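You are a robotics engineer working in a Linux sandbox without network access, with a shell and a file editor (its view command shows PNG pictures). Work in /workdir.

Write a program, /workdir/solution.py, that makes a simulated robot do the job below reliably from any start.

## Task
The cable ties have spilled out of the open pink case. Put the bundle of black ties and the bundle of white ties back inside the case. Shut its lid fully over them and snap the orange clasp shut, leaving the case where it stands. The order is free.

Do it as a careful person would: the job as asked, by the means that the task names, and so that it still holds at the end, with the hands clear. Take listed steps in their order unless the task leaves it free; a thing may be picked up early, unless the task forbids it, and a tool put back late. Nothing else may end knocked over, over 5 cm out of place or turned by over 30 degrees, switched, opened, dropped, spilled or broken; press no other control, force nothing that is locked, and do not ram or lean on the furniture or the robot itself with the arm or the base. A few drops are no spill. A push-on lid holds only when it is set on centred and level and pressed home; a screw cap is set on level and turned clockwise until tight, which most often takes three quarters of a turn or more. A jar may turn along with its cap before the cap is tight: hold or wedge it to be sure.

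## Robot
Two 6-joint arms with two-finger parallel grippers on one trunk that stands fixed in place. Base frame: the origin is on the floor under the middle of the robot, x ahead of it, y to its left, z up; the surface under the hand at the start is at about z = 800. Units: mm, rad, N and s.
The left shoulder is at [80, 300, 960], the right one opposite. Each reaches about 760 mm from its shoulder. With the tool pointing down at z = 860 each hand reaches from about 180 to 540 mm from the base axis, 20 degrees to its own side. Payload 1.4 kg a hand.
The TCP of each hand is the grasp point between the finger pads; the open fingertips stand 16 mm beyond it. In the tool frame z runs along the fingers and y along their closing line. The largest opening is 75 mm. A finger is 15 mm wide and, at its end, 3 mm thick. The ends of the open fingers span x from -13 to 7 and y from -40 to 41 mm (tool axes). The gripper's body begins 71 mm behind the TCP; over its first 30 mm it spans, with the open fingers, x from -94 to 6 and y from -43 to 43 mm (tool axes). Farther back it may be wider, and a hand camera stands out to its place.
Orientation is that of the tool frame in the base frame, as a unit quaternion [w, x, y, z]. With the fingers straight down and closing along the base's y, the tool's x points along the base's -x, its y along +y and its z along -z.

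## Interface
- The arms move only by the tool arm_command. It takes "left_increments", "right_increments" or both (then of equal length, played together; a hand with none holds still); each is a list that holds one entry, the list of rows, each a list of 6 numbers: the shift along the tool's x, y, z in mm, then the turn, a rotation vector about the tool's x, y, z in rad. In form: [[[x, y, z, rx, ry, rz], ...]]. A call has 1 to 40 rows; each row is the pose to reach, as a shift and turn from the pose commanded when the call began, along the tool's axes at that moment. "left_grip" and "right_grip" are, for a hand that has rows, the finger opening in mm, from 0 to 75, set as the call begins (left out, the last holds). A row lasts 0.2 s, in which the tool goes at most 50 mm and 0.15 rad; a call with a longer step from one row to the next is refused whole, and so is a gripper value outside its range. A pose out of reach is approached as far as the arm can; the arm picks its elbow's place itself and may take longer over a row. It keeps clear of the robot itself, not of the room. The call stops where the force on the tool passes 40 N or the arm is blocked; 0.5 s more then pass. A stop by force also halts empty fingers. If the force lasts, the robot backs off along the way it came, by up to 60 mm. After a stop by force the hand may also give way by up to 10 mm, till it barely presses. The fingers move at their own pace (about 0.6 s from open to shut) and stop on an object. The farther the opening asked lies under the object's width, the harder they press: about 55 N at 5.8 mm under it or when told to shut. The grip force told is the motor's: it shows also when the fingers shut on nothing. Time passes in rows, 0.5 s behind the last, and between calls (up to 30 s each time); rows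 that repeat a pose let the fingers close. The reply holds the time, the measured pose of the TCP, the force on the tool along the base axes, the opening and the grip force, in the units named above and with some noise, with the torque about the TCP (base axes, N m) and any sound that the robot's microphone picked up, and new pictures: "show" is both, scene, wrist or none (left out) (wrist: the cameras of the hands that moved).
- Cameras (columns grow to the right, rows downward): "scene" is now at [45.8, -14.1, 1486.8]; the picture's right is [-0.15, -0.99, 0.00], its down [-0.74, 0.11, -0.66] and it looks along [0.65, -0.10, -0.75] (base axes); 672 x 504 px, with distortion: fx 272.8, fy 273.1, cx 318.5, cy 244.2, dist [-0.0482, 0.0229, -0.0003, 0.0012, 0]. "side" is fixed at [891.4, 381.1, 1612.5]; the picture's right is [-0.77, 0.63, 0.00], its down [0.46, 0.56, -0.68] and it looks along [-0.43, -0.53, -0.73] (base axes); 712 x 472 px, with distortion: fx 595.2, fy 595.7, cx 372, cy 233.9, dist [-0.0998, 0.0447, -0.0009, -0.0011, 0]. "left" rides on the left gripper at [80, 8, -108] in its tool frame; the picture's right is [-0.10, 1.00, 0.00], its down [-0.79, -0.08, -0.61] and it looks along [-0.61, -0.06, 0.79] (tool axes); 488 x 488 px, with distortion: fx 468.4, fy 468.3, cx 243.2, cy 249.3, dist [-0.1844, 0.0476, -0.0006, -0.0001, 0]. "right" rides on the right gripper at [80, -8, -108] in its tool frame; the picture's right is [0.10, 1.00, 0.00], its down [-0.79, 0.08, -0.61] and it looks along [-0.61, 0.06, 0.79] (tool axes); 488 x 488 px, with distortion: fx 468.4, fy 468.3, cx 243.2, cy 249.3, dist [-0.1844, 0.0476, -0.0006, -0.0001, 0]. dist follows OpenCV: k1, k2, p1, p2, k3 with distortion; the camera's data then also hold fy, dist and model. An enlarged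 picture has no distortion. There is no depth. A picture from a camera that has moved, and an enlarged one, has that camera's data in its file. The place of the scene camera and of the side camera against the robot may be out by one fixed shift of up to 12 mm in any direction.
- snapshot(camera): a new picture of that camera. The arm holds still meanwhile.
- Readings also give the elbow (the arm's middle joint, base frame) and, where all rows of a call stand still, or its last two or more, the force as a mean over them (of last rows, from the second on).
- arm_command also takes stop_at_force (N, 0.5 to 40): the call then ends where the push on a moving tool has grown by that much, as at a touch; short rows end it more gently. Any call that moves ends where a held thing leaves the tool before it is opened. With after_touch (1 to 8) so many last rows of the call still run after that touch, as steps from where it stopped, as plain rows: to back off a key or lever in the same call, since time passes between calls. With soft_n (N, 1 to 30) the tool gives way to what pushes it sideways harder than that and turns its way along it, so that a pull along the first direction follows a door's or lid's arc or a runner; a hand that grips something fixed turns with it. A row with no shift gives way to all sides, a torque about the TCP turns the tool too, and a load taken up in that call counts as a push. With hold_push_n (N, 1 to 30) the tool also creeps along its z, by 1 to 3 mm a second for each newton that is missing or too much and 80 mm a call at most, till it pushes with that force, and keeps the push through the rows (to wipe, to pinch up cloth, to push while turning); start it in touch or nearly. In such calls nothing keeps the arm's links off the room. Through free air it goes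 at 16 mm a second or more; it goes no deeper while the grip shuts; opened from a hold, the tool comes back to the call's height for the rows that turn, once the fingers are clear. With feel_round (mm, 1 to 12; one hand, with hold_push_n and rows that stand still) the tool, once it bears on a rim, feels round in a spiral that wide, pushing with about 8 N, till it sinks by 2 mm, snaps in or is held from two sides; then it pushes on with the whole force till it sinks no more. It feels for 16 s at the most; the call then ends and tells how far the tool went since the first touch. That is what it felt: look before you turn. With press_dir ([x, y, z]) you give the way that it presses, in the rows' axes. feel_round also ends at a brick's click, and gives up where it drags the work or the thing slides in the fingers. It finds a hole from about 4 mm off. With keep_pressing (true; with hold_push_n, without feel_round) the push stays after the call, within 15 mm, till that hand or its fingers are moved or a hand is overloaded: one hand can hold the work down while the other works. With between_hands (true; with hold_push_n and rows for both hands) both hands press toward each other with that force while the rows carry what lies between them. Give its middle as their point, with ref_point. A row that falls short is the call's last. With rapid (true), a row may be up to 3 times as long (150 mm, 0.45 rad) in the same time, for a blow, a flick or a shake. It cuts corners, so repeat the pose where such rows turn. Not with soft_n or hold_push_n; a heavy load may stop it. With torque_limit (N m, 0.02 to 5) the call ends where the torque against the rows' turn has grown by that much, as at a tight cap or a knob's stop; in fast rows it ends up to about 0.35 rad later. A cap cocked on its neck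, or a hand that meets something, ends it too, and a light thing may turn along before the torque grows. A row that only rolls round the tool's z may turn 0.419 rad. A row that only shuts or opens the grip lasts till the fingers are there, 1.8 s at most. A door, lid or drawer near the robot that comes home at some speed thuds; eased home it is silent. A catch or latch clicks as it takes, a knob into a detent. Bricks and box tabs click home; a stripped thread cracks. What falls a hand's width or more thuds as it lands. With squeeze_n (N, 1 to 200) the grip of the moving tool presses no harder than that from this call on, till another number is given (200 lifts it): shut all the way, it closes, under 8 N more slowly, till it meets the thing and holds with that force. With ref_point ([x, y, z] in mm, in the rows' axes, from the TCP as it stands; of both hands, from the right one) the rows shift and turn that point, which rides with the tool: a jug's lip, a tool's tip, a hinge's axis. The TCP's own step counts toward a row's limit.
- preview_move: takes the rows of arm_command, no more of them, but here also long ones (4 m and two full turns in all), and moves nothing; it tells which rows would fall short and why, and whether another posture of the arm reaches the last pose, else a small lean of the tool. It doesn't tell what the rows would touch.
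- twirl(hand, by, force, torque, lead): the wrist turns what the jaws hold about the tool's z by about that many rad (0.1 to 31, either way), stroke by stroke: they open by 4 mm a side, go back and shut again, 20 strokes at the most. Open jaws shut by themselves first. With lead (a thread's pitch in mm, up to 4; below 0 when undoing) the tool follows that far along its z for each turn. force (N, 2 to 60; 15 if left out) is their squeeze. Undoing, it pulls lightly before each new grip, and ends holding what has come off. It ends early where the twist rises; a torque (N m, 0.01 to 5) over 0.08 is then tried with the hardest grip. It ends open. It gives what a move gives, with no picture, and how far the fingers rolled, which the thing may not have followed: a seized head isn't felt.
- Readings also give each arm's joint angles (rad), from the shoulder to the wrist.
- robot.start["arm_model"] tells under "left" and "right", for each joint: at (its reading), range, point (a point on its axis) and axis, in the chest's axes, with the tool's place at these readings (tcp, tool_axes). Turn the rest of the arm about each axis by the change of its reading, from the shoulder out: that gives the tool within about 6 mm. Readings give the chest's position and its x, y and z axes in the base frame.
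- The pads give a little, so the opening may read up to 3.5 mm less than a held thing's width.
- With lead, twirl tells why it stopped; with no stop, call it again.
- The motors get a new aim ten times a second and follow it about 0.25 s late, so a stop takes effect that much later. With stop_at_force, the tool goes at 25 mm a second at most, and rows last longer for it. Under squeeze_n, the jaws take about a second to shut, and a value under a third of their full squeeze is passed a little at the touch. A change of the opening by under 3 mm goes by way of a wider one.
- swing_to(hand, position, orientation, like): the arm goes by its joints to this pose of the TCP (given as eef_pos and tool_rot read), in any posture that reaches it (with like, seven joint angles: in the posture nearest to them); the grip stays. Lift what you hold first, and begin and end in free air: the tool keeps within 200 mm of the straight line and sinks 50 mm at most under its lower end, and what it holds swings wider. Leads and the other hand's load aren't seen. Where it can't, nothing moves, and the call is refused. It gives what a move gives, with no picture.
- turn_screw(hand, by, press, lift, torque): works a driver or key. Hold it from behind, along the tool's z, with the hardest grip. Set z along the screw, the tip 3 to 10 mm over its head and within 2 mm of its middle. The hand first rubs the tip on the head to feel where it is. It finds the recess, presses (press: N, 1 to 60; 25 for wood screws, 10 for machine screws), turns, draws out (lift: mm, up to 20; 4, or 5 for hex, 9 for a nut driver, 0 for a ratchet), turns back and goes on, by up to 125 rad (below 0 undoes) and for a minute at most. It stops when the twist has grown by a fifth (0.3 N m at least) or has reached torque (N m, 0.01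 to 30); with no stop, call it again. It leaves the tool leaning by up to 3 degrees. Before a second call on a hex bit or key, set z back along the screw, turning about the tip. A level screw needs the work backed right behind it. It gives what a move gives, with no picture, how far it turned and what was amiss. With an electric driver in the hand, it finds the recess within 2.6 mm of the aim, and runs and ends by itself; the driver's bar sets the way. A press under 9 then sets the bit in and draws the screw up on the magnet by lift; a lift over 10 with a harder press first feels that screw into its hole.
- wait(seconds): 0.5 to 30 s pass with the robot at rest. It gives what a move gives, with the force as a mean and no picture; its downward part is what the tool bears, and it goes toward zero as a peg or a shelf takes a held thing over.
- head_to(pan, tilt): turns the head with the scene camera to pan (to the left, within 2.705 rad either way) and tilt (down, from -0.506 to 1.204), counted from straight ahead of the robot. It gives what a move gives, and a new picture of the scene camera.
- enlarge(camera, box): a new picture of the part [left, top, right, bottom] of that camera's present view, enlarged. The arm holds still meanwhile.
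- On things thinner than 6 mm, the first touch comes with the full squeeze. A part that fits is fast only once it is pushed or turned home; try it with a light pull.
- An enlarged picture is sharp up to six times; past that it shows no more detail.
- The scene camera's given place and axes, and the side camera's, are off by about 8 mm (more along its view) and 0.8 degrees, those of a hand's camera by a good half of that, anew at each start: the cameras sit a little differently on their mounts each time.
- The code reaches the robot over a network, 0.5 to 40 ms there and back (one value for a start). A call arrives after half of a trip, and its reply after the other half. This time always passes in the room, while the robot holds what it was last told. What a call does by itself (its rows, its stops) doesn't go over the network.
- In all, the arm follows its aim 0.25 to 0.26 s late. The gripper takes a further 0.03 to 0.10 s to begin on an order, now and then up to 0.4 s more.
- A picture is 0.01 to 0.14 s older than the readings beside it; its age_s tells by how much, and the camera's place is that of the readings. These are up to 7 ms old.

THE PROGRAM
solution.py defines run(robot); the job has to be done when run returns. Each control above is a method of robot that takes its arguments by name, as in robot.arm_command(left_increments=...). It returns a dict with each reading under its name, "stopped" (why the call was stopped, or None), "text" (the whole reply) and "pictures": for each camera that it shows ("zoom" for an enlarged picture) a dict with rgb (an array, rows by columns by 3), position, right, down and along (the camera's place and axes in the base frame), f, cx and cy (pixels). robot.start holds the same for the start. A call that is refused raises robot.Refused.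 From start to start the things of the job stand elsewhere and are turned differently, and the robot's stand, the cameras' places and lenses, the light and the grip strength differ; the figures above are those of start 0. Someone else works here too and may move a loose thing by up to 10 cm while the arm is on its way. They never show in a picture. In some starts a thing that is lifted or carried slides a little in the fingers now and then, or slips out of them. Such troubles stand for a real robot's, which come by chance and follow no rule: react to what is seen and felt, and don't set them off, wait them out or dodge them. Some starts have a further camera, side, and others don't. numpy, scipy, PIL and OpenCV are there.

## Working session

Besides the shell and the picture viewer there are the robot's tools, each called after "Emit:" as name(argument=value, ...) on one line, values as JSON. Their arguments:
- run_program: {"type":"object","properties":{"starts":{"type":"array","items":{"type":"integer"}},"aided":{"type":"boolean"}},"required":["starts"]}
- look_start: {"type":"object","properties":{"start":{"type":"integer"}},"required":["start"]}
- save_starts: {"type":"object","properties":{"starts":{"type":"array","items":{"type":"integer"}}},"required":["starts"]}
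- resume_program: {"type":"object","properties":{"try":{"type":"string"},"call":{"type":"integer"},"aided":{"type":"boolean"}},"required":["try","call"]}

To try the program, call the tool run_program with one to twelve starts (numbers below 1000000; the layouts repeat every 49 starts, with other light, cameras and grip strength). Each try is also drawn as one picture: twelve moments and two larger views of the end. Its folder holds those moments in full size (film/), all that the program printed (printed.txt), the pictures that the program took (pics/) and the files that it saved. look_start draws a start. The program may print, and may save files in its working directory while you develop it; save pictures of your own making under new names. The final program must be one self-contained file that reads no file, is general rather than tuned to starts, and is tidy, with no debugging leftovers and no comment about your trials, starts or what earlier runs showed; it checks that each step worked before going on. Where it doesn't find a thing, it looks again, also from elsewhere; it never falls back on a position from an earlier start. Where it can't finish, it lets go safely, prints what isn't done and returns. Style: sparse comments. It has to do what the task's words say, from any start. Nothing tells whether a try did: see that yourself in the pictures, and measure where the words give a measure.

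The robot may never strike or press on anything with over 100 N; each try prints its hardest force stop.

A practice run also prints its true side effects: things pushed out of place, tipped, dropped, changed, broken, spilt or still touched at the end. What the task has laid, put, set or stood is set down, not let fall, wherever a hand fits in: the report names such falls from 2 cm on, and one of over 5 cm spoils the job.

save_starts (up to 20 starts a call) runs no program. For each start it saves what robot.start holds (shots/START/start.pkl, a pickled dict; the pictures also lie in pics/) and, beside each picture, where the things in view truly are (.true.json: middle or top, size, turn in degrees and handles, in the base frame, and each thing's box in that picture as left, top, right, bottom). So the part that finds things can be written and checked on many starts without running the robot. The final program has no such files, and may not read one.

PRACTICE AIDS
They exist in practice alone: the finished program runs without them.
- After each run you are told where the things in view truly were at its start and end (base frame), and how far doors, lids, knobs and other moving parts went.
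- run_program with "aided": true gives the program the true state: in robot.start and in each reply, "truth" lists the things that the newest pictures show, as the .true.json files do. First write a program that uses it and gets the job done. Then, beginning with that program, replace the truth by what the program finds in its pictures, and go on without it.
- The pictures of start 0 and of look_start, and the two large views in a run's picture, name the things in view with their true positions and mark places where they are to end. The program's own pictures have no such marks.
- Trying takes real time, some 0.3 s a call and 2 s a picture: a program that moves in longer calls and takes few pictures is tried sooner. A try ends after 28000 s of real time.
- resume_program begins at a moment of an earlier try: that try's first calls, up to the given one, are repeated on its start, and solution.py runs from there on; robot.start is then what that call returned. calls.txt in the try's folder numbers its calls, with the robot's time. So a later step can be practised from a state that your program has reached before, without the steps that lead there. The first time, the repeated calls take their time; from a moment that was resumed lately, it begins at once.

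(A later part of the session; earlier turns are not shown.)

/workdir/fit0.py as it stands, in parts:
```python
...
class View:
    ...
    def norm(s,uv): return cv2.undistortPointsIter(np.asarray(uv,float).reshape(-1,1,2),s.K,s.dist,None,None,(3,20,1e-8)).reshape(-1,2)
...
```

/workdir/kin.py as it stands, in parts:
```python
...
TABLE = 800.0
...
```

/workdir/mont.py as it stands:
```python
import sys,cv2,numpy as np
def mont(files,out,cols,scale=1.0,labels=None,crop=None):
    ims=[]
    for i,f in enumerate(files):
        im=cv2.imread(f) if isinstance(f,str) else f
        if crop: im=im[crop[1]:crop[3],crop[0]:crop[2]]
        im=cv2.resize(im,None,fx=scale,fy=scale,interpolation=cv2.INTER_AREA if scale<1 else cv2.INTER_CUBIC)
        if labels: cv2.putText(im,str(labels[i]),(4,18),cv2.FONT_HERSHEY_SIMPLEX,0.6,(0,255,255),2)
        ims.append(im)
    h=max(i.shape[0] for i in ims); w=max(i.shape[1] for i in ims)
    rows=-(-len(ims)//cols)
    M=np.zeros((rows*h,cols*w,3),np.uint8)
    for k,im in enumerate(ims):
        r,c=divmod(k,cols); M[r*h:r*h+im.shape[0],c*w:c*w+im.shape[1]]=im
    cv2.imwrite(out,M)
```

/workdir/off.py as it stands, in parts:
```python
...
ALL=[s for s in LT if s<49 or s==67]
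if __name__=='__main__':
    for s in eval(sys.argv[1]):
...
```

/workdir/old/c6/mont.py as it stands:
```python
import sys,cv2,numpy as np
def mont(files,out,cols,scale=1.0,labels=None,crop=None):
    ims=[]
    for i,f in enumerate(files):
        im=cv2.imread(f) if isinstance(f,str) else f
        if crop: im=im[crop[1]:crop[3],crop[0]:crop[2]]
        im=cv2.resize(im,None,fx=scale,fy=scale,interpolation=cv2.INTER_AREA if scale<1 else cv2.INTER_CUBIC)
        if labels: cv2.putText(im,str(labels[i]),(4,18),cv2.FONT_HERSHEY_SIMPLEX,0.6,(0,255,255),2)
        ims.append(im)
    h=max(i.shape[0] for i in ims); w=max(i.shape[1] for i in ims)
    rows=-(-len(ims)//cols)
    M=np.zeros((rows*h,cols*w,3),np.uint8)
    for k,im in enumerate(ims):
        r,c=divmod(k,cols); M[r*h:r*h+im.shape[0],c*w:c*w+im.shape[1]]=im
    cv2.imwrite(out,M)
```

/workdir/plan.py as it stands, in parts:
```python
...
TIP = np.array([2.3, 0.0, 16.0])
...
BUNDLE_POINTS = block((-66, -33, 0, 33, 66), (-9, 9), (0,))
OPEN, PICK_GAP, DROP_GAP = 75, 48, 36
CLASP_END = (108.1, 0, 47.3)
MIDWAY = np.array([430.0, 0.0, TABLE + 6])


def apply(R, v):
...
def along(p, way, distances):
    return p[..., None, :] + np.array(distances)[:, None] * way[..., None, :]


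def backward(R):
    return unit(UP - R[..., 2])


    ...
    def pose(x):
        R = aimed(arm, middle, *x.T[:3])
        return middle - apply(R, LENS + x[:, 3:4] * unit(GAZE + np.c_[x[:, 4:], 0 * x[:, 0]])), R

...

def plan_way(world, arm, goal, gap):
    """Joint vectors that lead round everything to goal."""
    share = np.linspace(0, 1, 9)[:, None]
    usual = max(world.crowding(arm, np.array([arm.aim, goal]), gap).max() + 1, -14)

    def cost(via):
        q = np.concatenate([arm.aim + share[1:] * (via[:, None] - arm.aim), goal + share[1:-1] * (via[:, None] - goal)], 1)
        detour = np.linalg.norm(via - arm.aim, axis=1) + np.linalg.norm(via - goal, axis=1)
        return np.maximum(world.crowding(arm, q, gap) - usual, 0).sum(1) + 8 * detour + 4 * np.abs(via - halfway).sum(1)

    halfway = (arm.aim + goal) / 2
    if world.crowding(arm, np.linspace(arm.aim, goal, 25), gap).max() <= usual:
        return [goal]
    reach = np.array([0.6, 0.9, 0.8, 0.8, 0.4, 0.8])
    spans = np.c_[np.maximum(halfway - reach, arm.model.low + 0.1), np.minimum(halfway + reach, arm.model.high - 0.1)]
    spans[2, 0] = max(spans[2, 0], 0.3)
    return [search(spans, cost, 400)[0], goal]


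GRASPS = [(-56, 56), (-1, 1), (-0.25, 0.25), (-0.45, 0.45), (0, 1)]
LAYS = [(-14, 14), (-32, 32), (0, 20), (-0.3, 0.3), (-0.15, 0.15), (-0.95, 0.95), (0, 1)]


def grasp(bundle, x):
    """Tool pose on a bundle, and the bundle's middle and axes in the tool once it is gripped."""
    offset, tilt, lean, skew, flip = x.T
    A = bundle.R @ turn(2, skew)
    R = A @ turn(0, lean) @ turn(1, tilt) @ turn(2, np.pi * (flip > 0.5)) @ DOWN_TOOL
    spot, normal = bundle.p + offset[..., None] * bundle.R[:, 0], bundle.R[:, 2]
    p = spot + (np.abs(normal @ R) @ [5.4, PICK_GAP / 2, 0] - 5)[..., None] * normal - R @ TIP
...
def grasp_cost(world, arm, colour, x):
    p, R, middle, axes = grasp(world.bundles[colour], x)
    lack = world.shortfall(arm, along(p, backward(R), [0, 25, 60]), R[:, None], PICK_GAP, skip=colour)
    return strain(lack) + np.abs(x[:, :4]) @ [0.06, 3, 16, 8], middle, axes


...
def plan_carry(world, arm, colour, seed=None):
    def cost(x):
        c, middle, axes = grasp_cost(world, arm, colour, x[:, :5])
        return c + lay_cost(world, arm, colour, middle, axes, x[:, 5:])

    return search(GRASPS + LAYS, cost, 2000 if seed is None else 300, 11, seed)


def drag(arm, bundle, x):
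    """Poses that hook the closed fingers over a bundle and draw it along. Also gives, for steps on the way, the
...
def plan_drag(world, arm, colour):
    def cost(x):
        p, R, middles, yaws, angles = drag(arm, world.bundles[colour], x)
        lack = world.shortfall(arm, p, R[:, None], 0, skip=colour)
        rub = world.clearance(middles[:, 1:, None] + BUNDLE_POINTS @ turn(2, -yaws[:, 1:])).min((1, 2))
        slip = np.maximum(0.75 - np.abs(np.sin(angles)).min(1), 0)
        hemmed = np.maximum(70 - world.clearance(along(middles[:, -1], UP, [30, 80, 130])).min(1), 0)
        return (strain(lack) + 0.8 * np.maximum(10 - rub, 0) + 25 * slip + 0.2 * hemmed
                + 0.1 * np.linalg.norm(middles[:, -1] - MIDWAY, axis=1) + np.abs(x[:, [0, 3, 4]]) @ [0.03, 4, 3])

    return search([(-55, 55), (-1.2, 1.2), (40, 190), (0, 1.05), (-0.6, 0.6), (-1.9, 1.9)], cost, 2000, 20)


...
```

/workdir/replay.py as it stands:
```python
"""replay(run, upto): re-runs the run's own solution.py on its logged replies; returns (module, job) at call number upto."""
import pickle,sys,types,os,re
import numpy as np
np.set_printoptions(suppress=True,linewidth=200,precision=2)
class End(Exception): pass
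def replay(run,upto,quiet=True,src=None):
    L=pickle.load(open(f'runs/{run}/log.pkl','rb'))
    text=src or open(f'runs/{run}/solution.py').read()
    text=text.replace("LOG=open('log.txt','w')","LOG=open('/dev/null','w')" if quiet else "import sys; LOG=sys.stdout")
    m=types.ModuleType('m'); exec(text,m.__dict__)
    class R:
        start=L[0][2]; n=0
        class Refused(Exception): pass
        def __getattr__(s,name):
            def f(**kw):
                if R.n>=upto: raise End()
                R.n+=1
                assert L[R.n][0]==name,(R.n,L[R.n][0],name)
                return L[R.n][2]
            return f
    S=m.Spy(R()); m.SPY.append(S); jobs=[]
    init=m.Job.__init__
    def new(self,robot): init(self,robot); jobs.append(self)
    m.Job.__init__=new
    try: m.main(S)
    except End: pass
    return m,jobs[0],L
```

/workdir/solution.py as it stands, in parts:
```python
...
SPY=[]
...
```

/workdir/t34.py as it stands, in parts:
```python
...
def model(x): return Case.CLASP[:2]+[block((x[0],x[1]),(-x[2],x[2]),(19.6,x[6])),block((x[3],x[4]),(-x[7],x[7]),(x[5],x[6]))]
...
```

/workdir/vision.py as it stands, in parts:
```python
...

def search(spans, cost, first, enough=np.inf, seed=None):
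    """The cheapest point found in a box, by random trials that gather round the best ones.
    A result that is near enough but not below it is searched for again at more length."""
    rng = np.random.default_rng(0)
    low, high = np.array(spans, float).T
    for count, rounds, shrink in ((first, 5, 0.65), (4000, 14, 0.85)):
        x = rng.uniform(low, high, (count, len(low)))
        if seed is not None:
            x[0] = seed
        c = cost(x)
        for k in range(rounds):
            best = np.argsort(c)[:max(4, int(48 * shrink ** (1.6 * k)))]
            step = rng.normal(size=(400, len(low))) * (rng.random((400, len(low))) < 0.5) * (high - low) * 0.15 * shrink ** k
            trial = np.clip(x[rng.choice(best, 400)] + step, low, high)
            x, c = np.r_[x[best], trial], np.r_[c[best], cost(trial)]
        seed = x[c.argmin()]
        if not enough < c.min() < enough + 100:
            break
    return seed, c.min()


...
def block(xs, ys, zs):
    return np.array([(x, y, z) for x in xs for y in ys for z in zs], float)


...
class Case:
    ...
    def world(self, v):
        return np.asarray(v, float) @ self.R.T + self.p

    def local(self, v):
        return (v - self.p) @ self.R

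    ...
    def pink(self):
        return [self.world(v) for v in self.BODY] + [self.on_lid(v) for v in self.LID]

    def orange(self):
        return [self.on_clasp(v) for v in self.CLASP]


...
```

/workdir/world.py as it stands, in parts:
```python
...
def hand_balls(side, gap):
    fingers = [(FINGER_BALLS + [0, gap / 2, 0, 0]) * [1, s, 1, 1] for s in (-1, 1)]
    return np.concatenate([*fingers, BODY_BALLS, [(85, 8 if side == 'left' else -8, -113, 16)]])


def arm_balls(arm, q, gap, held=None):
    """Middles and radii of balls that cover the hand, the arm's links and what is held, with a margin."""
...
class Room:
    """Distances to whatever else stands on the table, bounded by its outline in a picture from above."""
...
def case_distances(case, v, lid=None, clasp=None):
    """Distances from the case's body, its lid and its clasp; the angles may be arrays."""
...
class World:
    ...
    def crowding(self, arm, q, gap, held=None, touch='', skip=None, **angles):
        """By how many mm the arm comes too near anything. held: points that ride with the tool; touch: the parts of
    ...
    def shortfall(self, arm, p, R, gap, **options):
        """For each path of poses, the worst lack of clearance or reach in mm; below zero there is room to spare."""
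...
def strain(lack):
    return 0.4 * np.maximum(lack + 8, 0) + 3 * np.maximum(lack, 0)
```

```bash
cd /workdir && cat > t50.py <<'E'
from replay import *
for n in (56,57,58,62,64):
    m,job,L=replay('031_start1',n)
    arm=job.arms[0]; w=job.world
    balls,r=m.arm_balls(arm,arm.q,arm.gap)
    d=np.array(m.case_distances(w.case,balls))-r
    i=d.min(0).argmin()
    p,R=arm.pose()
    print(n,p,'z',R[:,2],'x',R[:,0],'case',w.case.p,np.degrees([w.case.yaw,w.case.lid]),d.min(1).round(),i,m.hand_balls('right',arm.gap)[min(i,47)],'err',np.degrees(arm.errors[:6]),arm.errors[6:11])
E
OMP_NUM_THREADS=1 python3 t50.py; ls runs/031_start1/pics | tr '\n' ' '
```

```text
56 [484.56 175.91 943.2 ] z [ 0.35  0.49 -0.8 ] x [-0.48  0.83  0.3 ] case [576.98  25.05 800.  ] [331.86 109.88] [ 98.  24. 236.] 29 [-25.    42.05 -15.     4.5 ] err [-0.81  0.54  0.31  2.28 -1.67  1.65] [ 0.8   0.13  3.07 -3.41 -0.69]
57 [497.19 147.95 874.92] z [ 0.8  -0.02 -0.6 ] x [-0.6  0.1 -0.8] case [576.98  25.05 800.  ] [331.86 109.88] [ 27.  17. 220.] 0 [ -2.   -25.55  14.5    1.5 ] err [-0.81  0.54  0.31  2.28 -1.67  1.65] [ 0.8   0.13  3.07 -3.41 -0.69]
58 [521.38 149.98 847.26] z [ 0.81 -0.01 -0.58] x [-0.58  0.11 -0.81] case [576.98  25.05 800.  ] [331.86 109.88] [  4.  -5. 198.] 3 [ -1.   -26.55   7.     2.5 ] err [-0.81  0.54  0.31  2.28 -1.67  1.65] [ 0.8   0.13  3.07 -3.41 -0.69]
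62 [525.42 152.17 843.07] z [ 0.83 -0.02 -0.56] x [-0.56  0.1  -0.82] case [576.98  25.05 800.  ] [331.86 109.88] [  4.  -5. 196.] 2 [ -8.   -26.35   7.     2.5 ] err [-0.81  0.54  0.31  2.28 -1.67  1.65] [ 0.8   0.13  3.07 -3.41 -0.69]
64 [526.37 142.29 827.46] z [ 0.81 -0.05 -0.58] x [-0.57  0.08 -0.81] case [576.98  25.05 800.  ] [331.86 109.88] [ 16.  -5. 203.] 8 [-25.    -4.55 -15.     4.5 ] err [-0.81  0.54  0.31  2.28 -1.67  1.65] [ 0.8   0.13  3.07 -3.41 -0.69]
000_left.json 000_left.png 000_right.json 000_right.png 000_scene.json 000_scene.png 000_side.json 000_side.png 004_scene.json 004_scene.png 005_zoom.json 005_zoom.png 009_right.json 009_right.png 013_right.json 013_right.png 017_right.json 017_right.png 029_right.json 029_right.png 033_right.json 033_right.png 046_right.json 046_right.png 049_scene.json 049_scene.png 050_zoom.json 050_zoom.png 054_right.json 054_right.png 060_left.json 060_left.png 064_left.json 064_left.png 068_left.json 068_left.png 074_right.json 074_right.png 087_scene.json 087_scene.png 088_zoom.json 088_zoom.png 092_right.json 092_right.png 097_left.json 097_left.png 102_right.json 102_right.png 106_right.json 106_right.png 109_right.json 109_right.png 113_right.json 113_right.png 116_right.json 116_right.png 120_right.json 120_right.png 123_right.json 123_right.png 126_right.json 126_right.png 130_right.json 130_right.png 
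```

```bash
cd /workdir && mkdir -p old/c7 && cp kin.py vision.py arm.py world.py plan.py task.py old/c7/ && cat t48.py && python3 - <<'E'
s=open('plan.py').read()
a=s.index('def plan_way'); b=s.index('GRASPS =')
s=s[:a]+'''def plan_way(world, arm, goal, gap):
    """Joint vectors that lead round everything to goal. Only near its ends may the way be as tight as they are."""
    ends = np.array([arm.aim, goal])
    tight = world.crowding(arm, ends, gap)

    def excess(q):
        away = np.linalg.norm((q[..., None, :] - ends) * LEVERS, axis=-1)
        return np.maximum(world.crowding(arm, q, gap) - np.maximum((tight + 2 - 0.2 * away).max(-1), -30), 0)

    def corners(x):
        x = x.reshape(-1, 2, 5)
        vias = ends + x[..., 4:] * (ends[::-1] - ends) + np.pad(x[..., :4], ((0, 0), (0, 0), (0, 2)))
        low = np.maximum(arm.model.low + 0.1, [-9, -9, 0.3, -9, -9, -9])
        return np.insert(np.clip(vias, low, arm.model.high - 0.1), [0, 2], ends, axis=1)

    def cost(x):
        way = corners(x)
        legs = np.diff(way, axis=1)
        lengths = np.linalg.norm(legs * LEVERS, axis=-1)
        q = way[:, :3, None] + np.linspace(0.125, 1, 8)[:, None] * legs[:, :, None]
        return ((1 + (excess(q) ** 2).mean(-1) / 15) * lengths).sum(1)

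    if not excess(np.linspace(arm.aim, goal, 40)).any():
        return [goal]
    spans = [(-0.4, 0.4), (-0.8, 0.2), (-0.6, 0.9), (-0.7, 0.7), (0, 0.5)]
    return corners(search(2 * spans, cost, 300, seed=2 * [0, -0.2, 0, 0, 0])[0])[0, 1:]


'''+s[b:]
s=s.replace("MIDWAY = np.array([430.0, 0.0, TABLE + 6])\n","MIDWAY = np.array([430.0, 0.0, TABLE + 6])\nLEVERS = np.array([450, 450, 350, 200, 150, 100])\n")
open('plan.py','w').write(s)
E
cat > t51.py <<'E'
# all travels of logged runs, re-planned with the present plan_way
from replay import *
import plan,time
for run in sys.argv[1:]:
    src=open(f'runs/{run}/solution.py').read()
    rec=[]
    src=src.replace('def plan_way(world, arm, goal, gap):','def plan_way(world, arm, goal, gap):\n    way=plan_way0(world, arm, goal, gap); __import__("builtins").CB(world,arm,goal,gap,way,SPY[0].n); return way\ndef plan_way0(world, arm, goal, gap):')
    def CB(world,arm,goal,gap,old,n):
        t=time.time(); new=plan.plan_way(world,arm,goal,gap); t=time.time()-t
        def rate(way):
            W=np.array([arm.aim,*way]); q=np.concatenate([np.linspace(a,b,40) for a,b in zip(W,W[1:])])
            away=np.linalg.norm((q[:,None]-W[[0,-1]])*plan.LEVERS,axis=-1).min(1); c=world.crowding(arm,q,gap)
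            return 'len %4.0f worst %4.0f mid %4.0f'%(np.linalg.norm(np.diff(W,axis=0)*plan.LEVERS,axis=1).sum(),c.max(),c[away>80].max() if (away>80).any() else -99)
        print(run,'#%3d'%n,arm.side[0],'ends',world.crowding(arm,np.array([arm.aim,goal]),gap).round(),'old',rate(old),'| new',len(new),rate(new),'%.1fs'%t,flush=True)
    import builtins; builtins.CB=CB
    replay(run,999,src=src)
E
OMP_NUM_THREADS=1 python3 t51.py 031_start20 031_start13
```

```text
from off import *
for s in eval(sys.argv[1]):
    w,arms=world(s); out='%2d'%s; t=time.time()
    for colour in('black','white'):
        for k in range(4):
            res=[(*plan_carry(w,a,colour),a) for a in arms]; x,c,a=min(res,key=lambda r:r[1])
            out+=' | %s %s %3.0f'%(colour[0],a.side[0],c)
            if c<=22: break
            d,dc,da=min([(*plan_drag(w,a,colour),a) for a in arms],key=lambda r:r[1])
            _,R,m,y,_=drag(da,w.bundles[colour],d); old=w.bundles[colour]; w.bundles[colour]=Bundle(m[-1],y[-1])
            later=min(plan_carry(w,a,colour)[1] for a in arms)
            out+=' drag %s %.0f %s>%s later %.0f'%(da.side[0],dc,old.p[:2].round(),m[-1,:2].round(),later)
            if dc>60 or later>0.7*c-4: out+=' NO'; break
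        y=x[5:]; w.bundles.pop(colour); w.packed[colour]=Bundle([y[0],y[1],9],y[3]); out+=' y %.0f h %.0f'%(y[1],y[2])
    print(out,'%.0fs'%(time.time()-t),flush=True)
031_start20 #  4 r ends [-116.  -54.] old len  700 worst  -39 mid  -39 | new 1 len  700 worst  -39 mid  -39 0.0s
031_start20 #  7 r ends [-48. -20.] old len  334 worst  -15 mid  -15 | new 3 len  365 worst  -20 mid  -32 6.3s
031_start20 # 10 r ends [-24. -78.] old len  383 worst  -24 mid  -44 | new 1 len  383 worst  -24 mid  -44 0.0s
031_start20 # 13 r ends [-88. -66.] old len   75 worst  -66 mid  -99 | new 1 len   75 worst  -66 mid  -99 0.0s
031_start20 # 18 r ends [-73. -22.] old len  357 worst  -13 mid  -14 | new 3 len  372 worst  -22 mid  -38 8.2s
031_start20 # 21 r ends [-21. -21.] old len  144 worst  -16 mid  -99 | new 3 len  167 worst  -20 mid  -99 8.7s
031_start20 # 32 r ends [-13. -20.] old len  490 worst  -11 mid  -24 | new 3 len  474 worst  -13 mid  -34 6.9s
031_start20 # 35 r ends [-19. -20.] old len  252 worst  -14 mid  -14 | new 3 len  320 worst  -19 mid  -31 7.9s
031_start20 # 38 r ends [-20.  -8.] old len  219 worst   -8 mid  -24 | new 3 len  283 worst   -8 mid  -45 7.2s
031_start20 # 47 r ends [ -8. -30.] old len  293 worst   -4 mid   -4 | new 3 len  307 worst   -6 mid  -23 9.9s
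031_start20 # 50 r ends [-30. -97.] old len  743 worst  -22 mid  -22 | new 3 len  748 worst  -30 mid  -40 10.4s
031_start20 # 54 r ends [-143.  -43.] old len  632 worst  -33 mid  -33 | new 1 len  632 worst  -33 mid  -33 0.0s
031_start20 # 58 r ends [-86. -20.] old len  412 worst  -14 mid  -14 | new 3 len  449 worst  -20 mid  -43 8.7s
031_start20 # 61 r ends [-20. -96.] old len  703 worst  -16 mid  -17 | new 3 len  709 worst  -20 mid  -36 7.1s
031_start20 # 65 r ends [-144.  -57.] old len  792 worst  -39 mid  -39 | new 1 len  792 worst  -39 mid  -39 0.0s
031_start20 # 71 r ends [ -54. -117.] old len  896 worst  -38 mid  -38 | new 1 len  896 worst  -38 mid  -38 0.0s
Stopped: the white bundle is out of reach. Not done: putting the bundles in, shutting the lid, shutting the clasp.
031_start13 #  4 r ends [-104.  -45.] old len  620 worst  -27 mid  -27 | new 3 len  624 worst  -33 mid  -34 7.7s
031_start13 #  7 r ends [-37. -42.] old len  323 worst  -14 mid  -14 | new 3 len  342 worst  -32 mid  -32 6.7s
031_start13 # 10 r ends [-37. -74.] old len  500 worst  -20 mid  -20 | new 3 len  506 worst  -37 mid  -41 6.8s
031_start13 # 13 r ends [-91. -72.] old len  224 worst  -72 mid  -74 | new 1 len  224 worst  -72 mid  -74 0.0s
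031_start13 # 18 r ends [-72. -42.] old len  315 worst  -14 mid  -14 | new 3 len  339 worst  -28 mid  -28 7.4s
031_start13 # 21 r ends [-43.  -9.] old len  235 worst   -8 mid  -18 | new 3 len  250 worst   -9 mid  -43 7.8s
031_start13 # 29 r ends [ -7. -21.] old len  154 worst   -7 mid  -99 | new 3 len  168 worst   -7 mid  -99 6.0s
031_start13 # 32 r ends [ -22. -102.] old len  637 worst  -20 mid  -26 | new 3 len  643 worst  -22 mid  -43 5.9s
031_start13 # 33 l ends [-227.  -54.] old len  919 worst  -54 mid  -94 | new 1 len  919 worst  -54 mid  -94 0.0s
031_start13 # 36 l ends [-54. -27.] old len   56 worst  -27 mid  -99 | new 1 len   56 worst  -27 mid  -99 0.0s
031_start13 # 39 l ends [-26. -64.] old len  461 worst  -14 mid  -14 | new 3 len  499 worst  -26 mid  -47 6.5s
031_start13 # 42 l ends [-64. -19.] old len  115 worst  -19 mid  -99 | new 1 len  115 worst  -19 mid  -99 0.0s
031_start13 # 49 l ends [ -70. -241.] old len  698 worst  -70 mid  -93 | new 1 len  698 worst  -70 mid  -93 0.0s
031_start13 # 52 r ends [-102.  -38.] old len  966 worst   -8 mid  -16 | new 3 len  958 worst  -28 mid  -28 6.9s
031_start13 # 55 r ends [-38.  -9.] old len  138 worst   -9 mid  -99 | new 3 len  175 worst   -9 mid  -99 6.1s
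031_start13 # 62 r ends [ -9. -44.] old len  263 worst   -5 mid   -5 | new 3 len  290 worst   -7 mid  -38 8.2s
031_start13 # 65 r ends [-44. -15.] old len  200 worst  -15 mid  -30 | new 3 len  213 worst  -15 mid  -37 8.0s
031_start13 # 72 r ends [-10. -24.] old len  163 worst  -10 mid  -11 | new 3 len  203 worst  -10 mid  -24 6.9s
031_start13 # 75 r ends [ -25. -102.] old len  564 worst  -15 mid  -15 | new 3 len  576 worst  -25 mid  -30 7.1s
031_start13 # 78 r ends [-102.  -29.] old len  700 worst  -29 mid  -47 | new 3 len  701 worst  -29 mid  -49 8.1s
031_start13 # 84 r ends [ -26. -111.] old len  785 worst  -14 mid  -14 | new 3 len  786 worst  -26 mid  -29 7.4s
031_start13 # 87 r ends [-111.  -35.] old len  777 worst  -15 mid  -15 | new 3 len  775 worst  -31 mid  -31 7.4s
031_start13 # 92 l ends [-241.  -20.] old len  903 worst  -20 mid  -79 | new 1 len  903 worst  -20 mid  -79 0.0s
031_start13 # 95 l ends [-21. -21.] old len  117 worst  -16 mid  -99 | new 3 len  185 worst  -21 mid  -99 8.4s
031_start13 #103 l ends [-15. -21.] old len   99 worst  -14 mid  -99 | new 3 len  230 worst  -15 mid  -89 8.5s
031_start13 #106 l ends [ -21. -242.] old len  848 worst  -21 mid  -74 | new 1 len  848 worst  -21 mid  -74 0.0s
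031_start13 #108 r ends [ -37. -111.] old len  783 worst  -12 mid  -12 | new 3 len  792 worst  -33 mid  -33 7.1s
```

```bash
cd /workdir && python3 - <<'E'
s=open('vision.py').read()
s=s.replace("def search(spans, cost, first, enough=np.inf, seed=None):","def search(spans, cost, first, enough=np.inf, seed=None, batch=400):")
s=s.replace("step = rng.normal(size=(400, len(low))) * (rng.random((400, len(low))) < 0.5) * (high - low) * 0.15 * shrink ** k\n            trial = np.clip(x[rng.choice(best, 400)] + step, low, high)",
"step = rng.normal(size=(batch, len(low))) * (rng.random((batch, len(low))) < 0.5) * 0.15 * shrink ** k\n            trial = np.clip(x[rng.choice(best, batch)] + step * (high - low), low, high)")
s=s.replace("max(4, int(48 * shrink ** (1.6 * k)))","max(4, int(0.12 * batch * shrink ** (1.6 * k)))")
open('vision.py','w').write(s)
s=open('plan.py').read()
s=s.replace("search(2 * spans, cost, 300, seed=2 * [0, -0.2, 0, 0, 0])","search(2 * spans, cost, 150, seed=2 * [0, -0.2, 0, 0, 0], batch=80)")
s=s.replace("OPEN, PICK_GAP, DROP_GAP = 75, 48, 36","OPEN, PICK_GAP, DROP_GAP = 75, 46, 36")
s=s.replace("along(p, backward(R), [0, 25, 60]), R[:, None], PICK_GAP, skip=colour)\n    return strain(lack) +","along(p, backward(R), [0, 13, 32, 60]), R[:, None], PICK_GAP, skip=colour)\n    return strain(lack + 3) +")
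s=s.replace("[(-55, 55), (-1.2, 1.2), (40, 190)","[(-55, 55), (-2.3, 2.3), (40, 190)")
open('plan.py','w').write(s)
E
(OMP_NUM_THREADS=1 python3 t51.py 031_start20 > /tmp/a.txt; OMP_NUM_THREADS=1 python3 t48.py "[1,22,33]" >> /tmp/a.txt) & OMP_NUM_THREADS=1 python3 t48.py "[44,48,20,19]"; wait; cat /tmp/a.txt
```

```text
44 | b r   4 y -21 h 0 | w r  20 y 21 h 8 25s
48 | b l   3 y 21 h 0 | w l  24 drag l 19 [695. 114.]>[511. 126.] later 6 | w l   6 y -21 h 2 34s
20 | b r  16 y -32 h 13 | w r  20 y -21 h 15 29s
19 | b r   7 y -23 h 0 | w r  90 drag l 27 [688.  -9.]>[499. -26.] later 10 | w r  10 y -21 h 8 61s
031_start20 #  4 r ends [-116.  -54.] old len  700 worst  -39 mid  -39 | new 1 len  700 worst  -39 mid  -39 0.0s
031_start20 #  7 r ends [-48. -20.] old len  334 worst  -15 mid  -15 | new 3 len  361 worst  -20 mid  -31 1.8s
031_start20 # 10 r ends [-24. -78.] old len  383 worst  -24 mid  -44 | new 1 len  383 worst  -24 mid  -44 0.0s
031_start20 # 13 r ends [-88. -66.] old len   75 worst  -66 mid  -99 | new 1 len   75 worst  -66 mid  -99 0.0s
031_start20 # 18 r ends [-73. -22.] old len  357 worst  -13 mid  -14 | new 3 len  379 worst  -22 mid  -47 2.3s
031_start20 # 21 r ends [-21. -21.] old len  144 worst  -16 mid  -99 | new 3 len  152 worst  -21 mid  -99 2.0s
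031_start20 # 32 r ends [-13. -20.] old len  490 worst  -11 mid  -24 | new 3 len  506 worst  -13 mid  -27 1.5s
031_start20 # 35 r ends [-19. -20.] old len  252 worst  -14 mid  -14 | new 3 len  323 worst  -19 mid  -37 1.7s
031_start20 # 38 r ends [-20.  -8.] old len  219 worst   -8 mid  -24 | new 3 len  342 worst   -8 mid  -40 1.5s
031_start20 # 47 r ends [ -8. -30.] old len  293 worst   -4 mid   -4 | new 3 len  288 worst   -6 mid  -25 2.2s
031_start20 # 50 r ends [-30. -97.] old len  743 worst  -22 mid  -22 | new 3 len  747 worst  -30 mid  -34 1.9s
031_start20 # 54 r ends [-143.  -43.] old len  632 worst  -33 mid  -33 | new 1 len  632 worst  -33 mid  -33 0.0s
031_start20 # 58 r ends [-86. -20.] old len  412 worst  -14 mid  -14 | new 3 len  436 worst  -20 mid  -41 1.9s
031_start20 # 61 r ends [-20. -96.] old len  703 worst  -16 mid  -17 | new 3 len  706 worst  -20 mid  -21 1.8s
031_start20 # 65 r ends [-144.  -57.] old len  792 worst  -39 mid  -39 | new 1 len  792 worst  -39 mid  -39 0.0s
031_start20 # 71 r ends [ -54. -117.] old len  896 worst  -38 mid  -38 | new 1 len  896 worst  -38 mid  -38 0.0s
Stopped: the white bundle is out of reach. Not done: putting the bundles in, shutting the lid, shutting the clasp.
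 1 | b l   4 y -17 h 0 | w l  24 drag l 28 [591. 147.]>[419.  84.] later 7 | w l   7 y 22 h 1 42s
22 | b l   4 y 21 h 0 | w r  14 y -19 h 3 11s
33 | b r   5 y 21 h 0 | w r  13 y -20 h 2 21s
```

```bash
cd /workdir && cat > t52.py <<'E'
from off import *
for s in eval(sys.argv[1]):
    w,arms=world(s); colour='white'; w.bundles.pop('black')
    b=w.bundles[colour]
    print(s,'bundle',b.p,np.degrees(b.yaw).round(),'local',w.case.local(b.p))
    for a in arms:
        x,c=plan_carry(w,a,colour); p,R,_,_=grasp(b,x[:5])
        print(' carry',a.side,x[:5],round(c),'lack',w.shortfall(a,along(p[None],backward(R),[0,13,32,60]),R[None,None],PICK_GAP,skip=colour))
        d,dc=plan_drag(w,a,colour)
        p,R,m,y,ang=drag(a,b,d)
        print(' drag',a.side,d,round(dc),'lack',w.shortfall(a,p[None],R[None,None],0,skip=colour),'angles',np.degrees(ang).round(),'tips',(p+R@TIP)[[1,-1]].round().tolist(),'end',m[-1],np.degrees(y[-1]).round())
E
OMP_NUM_THREADS=1 python3 t52.py "[1,48,44,19]"
```

```text
1 bundle [591. 147. 806.] 3.0 local [-50.68 112.36   6.  ]
 carry right [-54.83  -0.91  -0.06   0.     0.22] 31 lack [2.09]
 drag right [-55.    -0.31 183.47   0.89  -0.39  -1.46] 32 lack [-8.05] angles [-21. -12.  -6.  -3.] tips [[561.0, 156.0, 805.0], [389.0, 77.0, 805.0]] end [420.42  87.86 806.  ] -159.0
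 carry left [-56.    -0.89  -0.03  -0.45   0.1 ] 24 lack [-1.1]
 drag left [  0.73  -0.39 183.59   0.66  -0.29  -0.93] 28 lack [-6.74] angles [163. 163. 162. 162.] tips [[609.0, 153.0, 805.0], [431.0, 88.0, 805.0]] end [418.59  83.9  806.  ] 2.0
48 bundle [695. 114. 806.] 66.0 local [-186.87 -121.6     6.  ]
 carry right [-55.08  -0.99  -0.25  -0.05   0.04] 51 lack [6.76]
 drag right [-55.    -1.29 128.26   0.87  -0.25   1.15] 36 lack [-0.03] angles [117.  93.  69.  49.] tips [[685.0, 49.0, 806.0], [600.0, 153.0, 806.0]] end [646.1 160.9 806. ] -182.0
 carry left [ 0.41 -0.91 -0.25 -0.45  0.33] 25 lack [-0.9]
 drag left [ -4.71  -0.5  190.     0.87   0.1    0.42] 19 lack [-14.99] angles [71. 65. 59. 54.] tips [[719.0, 107.0, 807.0], [524.0, 126.0, 807.0]] end [507.07 131.1  806.  ] -132.0
44 bundle [647.   5. 806.] -119.0 local [-17.11 180.79   6.  ]
 carry right [-27.12   0.82   0.25  -0.45   0.9 ] 16 lack [-3.03]
 drag right [-26.81  -0.06 155.     0.87  -0.58   1.64] 16 lack [-9.65] angles [-117.  -93.  -69.  -48.] tips [[688.0, 27.0, 806.0], [527.0, 34.0, 806.0]] end [522.21  13.93 806.  ] -230.0
 carry left [-23.24   0.98   0.25  -0.45   0.54] 72 lack [8.35]
 drag left [  0.1   -0.   190.     0.64  -0.21   1.46] 6 lack [-10.24] angles [60. 60. 60. 59.] tips [[666.0, 5.0, 805.0], [470.0, 1.0, 805.0]] end [457.05   0.86 806.  ] -119.0
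19 bundle [688.  -9. 806.] 180.0 local [150.45  16.45   6.  ]
 carry right [-12.13   0.92  -0.16   0.4    0.93] 87 lack [15.82]
 drag right [ 54.67   0.09 190.     0.82  -0.35  -1.09] 32 lack [-8.03] angles [-3. -2. -1. -0.] tips [[659.0, -8.0, 805.0], [464.0, -18.0, 805.0]] end [498.19 -16.21 806.  ] 182.0
 carry left [53.47  0.75 -0.09 -0.44  0.56] 113 lack [10.72]
 drag left [ -0.01   0.12 190.     0.9   -0.    -1.47] 27 lack [-9.44] angles [175. 175. 175. 175.] tips [[713.0, -7.0, 805.0], [517.0, -24.0, 805.0]] end [498.72 -25.54 806.  ] 360.0
```

```bash
cd /workdir && cat > top.py <<'E'
from off import *
from mont import mont
def draw(w,label,extra=()):
    S=0.9; im=np.full((int(620*S),int(760*S),3),255,np.uint8)
    def px(v): v=np.asarray(v); return np.stack([(400-v[...,1])*S,(880-v[...,0])*S],-1).astype(np.int32)
    H=w.room.height
    for i,j in np.argwhere(H>0):
        c=Room.CORNER+7*np.array([i,j,0]); g=int(220-min(H[i,j],200))
        cv2.rectangle(im,tuple(px(c+3.5)),tuple(px(c-3.5)),(g,g,g),-1)
    for v in w.case.pink(): cv2.polylines(im,[cv2.convexHull(px(v))],True,(150,100,255),2)
    for v in w.case.orange(): cv2.polylines(im,[cv2.convexHull(px(v))],True,(0,140,255),2)
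    for c,b in w.bundles.items(): cv2.polylines(im,[cv2.convexHull(px(b.p+block((-70,70),(-12,12),(0,))@b.R.T))],True,(0,0,0) if c=='black' else (255,120,0),2)
    for pts,col in extra: cv2.polylines(im,[px(pts)],False,col,2)
    cv2.putText(im,str(label),(5,25),0,0.9,(0,0,0),2)
    return im
if __name__=='__main__':
    mont([draw(world(s)[0],s) for s in eval(sys.argv[1])],'v/top.png',4,0.55)
E
OMP_NUM_THREADS=1 python3 top.py "[1,13,19,20,22,25,33,38,40,42,43,44]"
```

```text
(no output)
```

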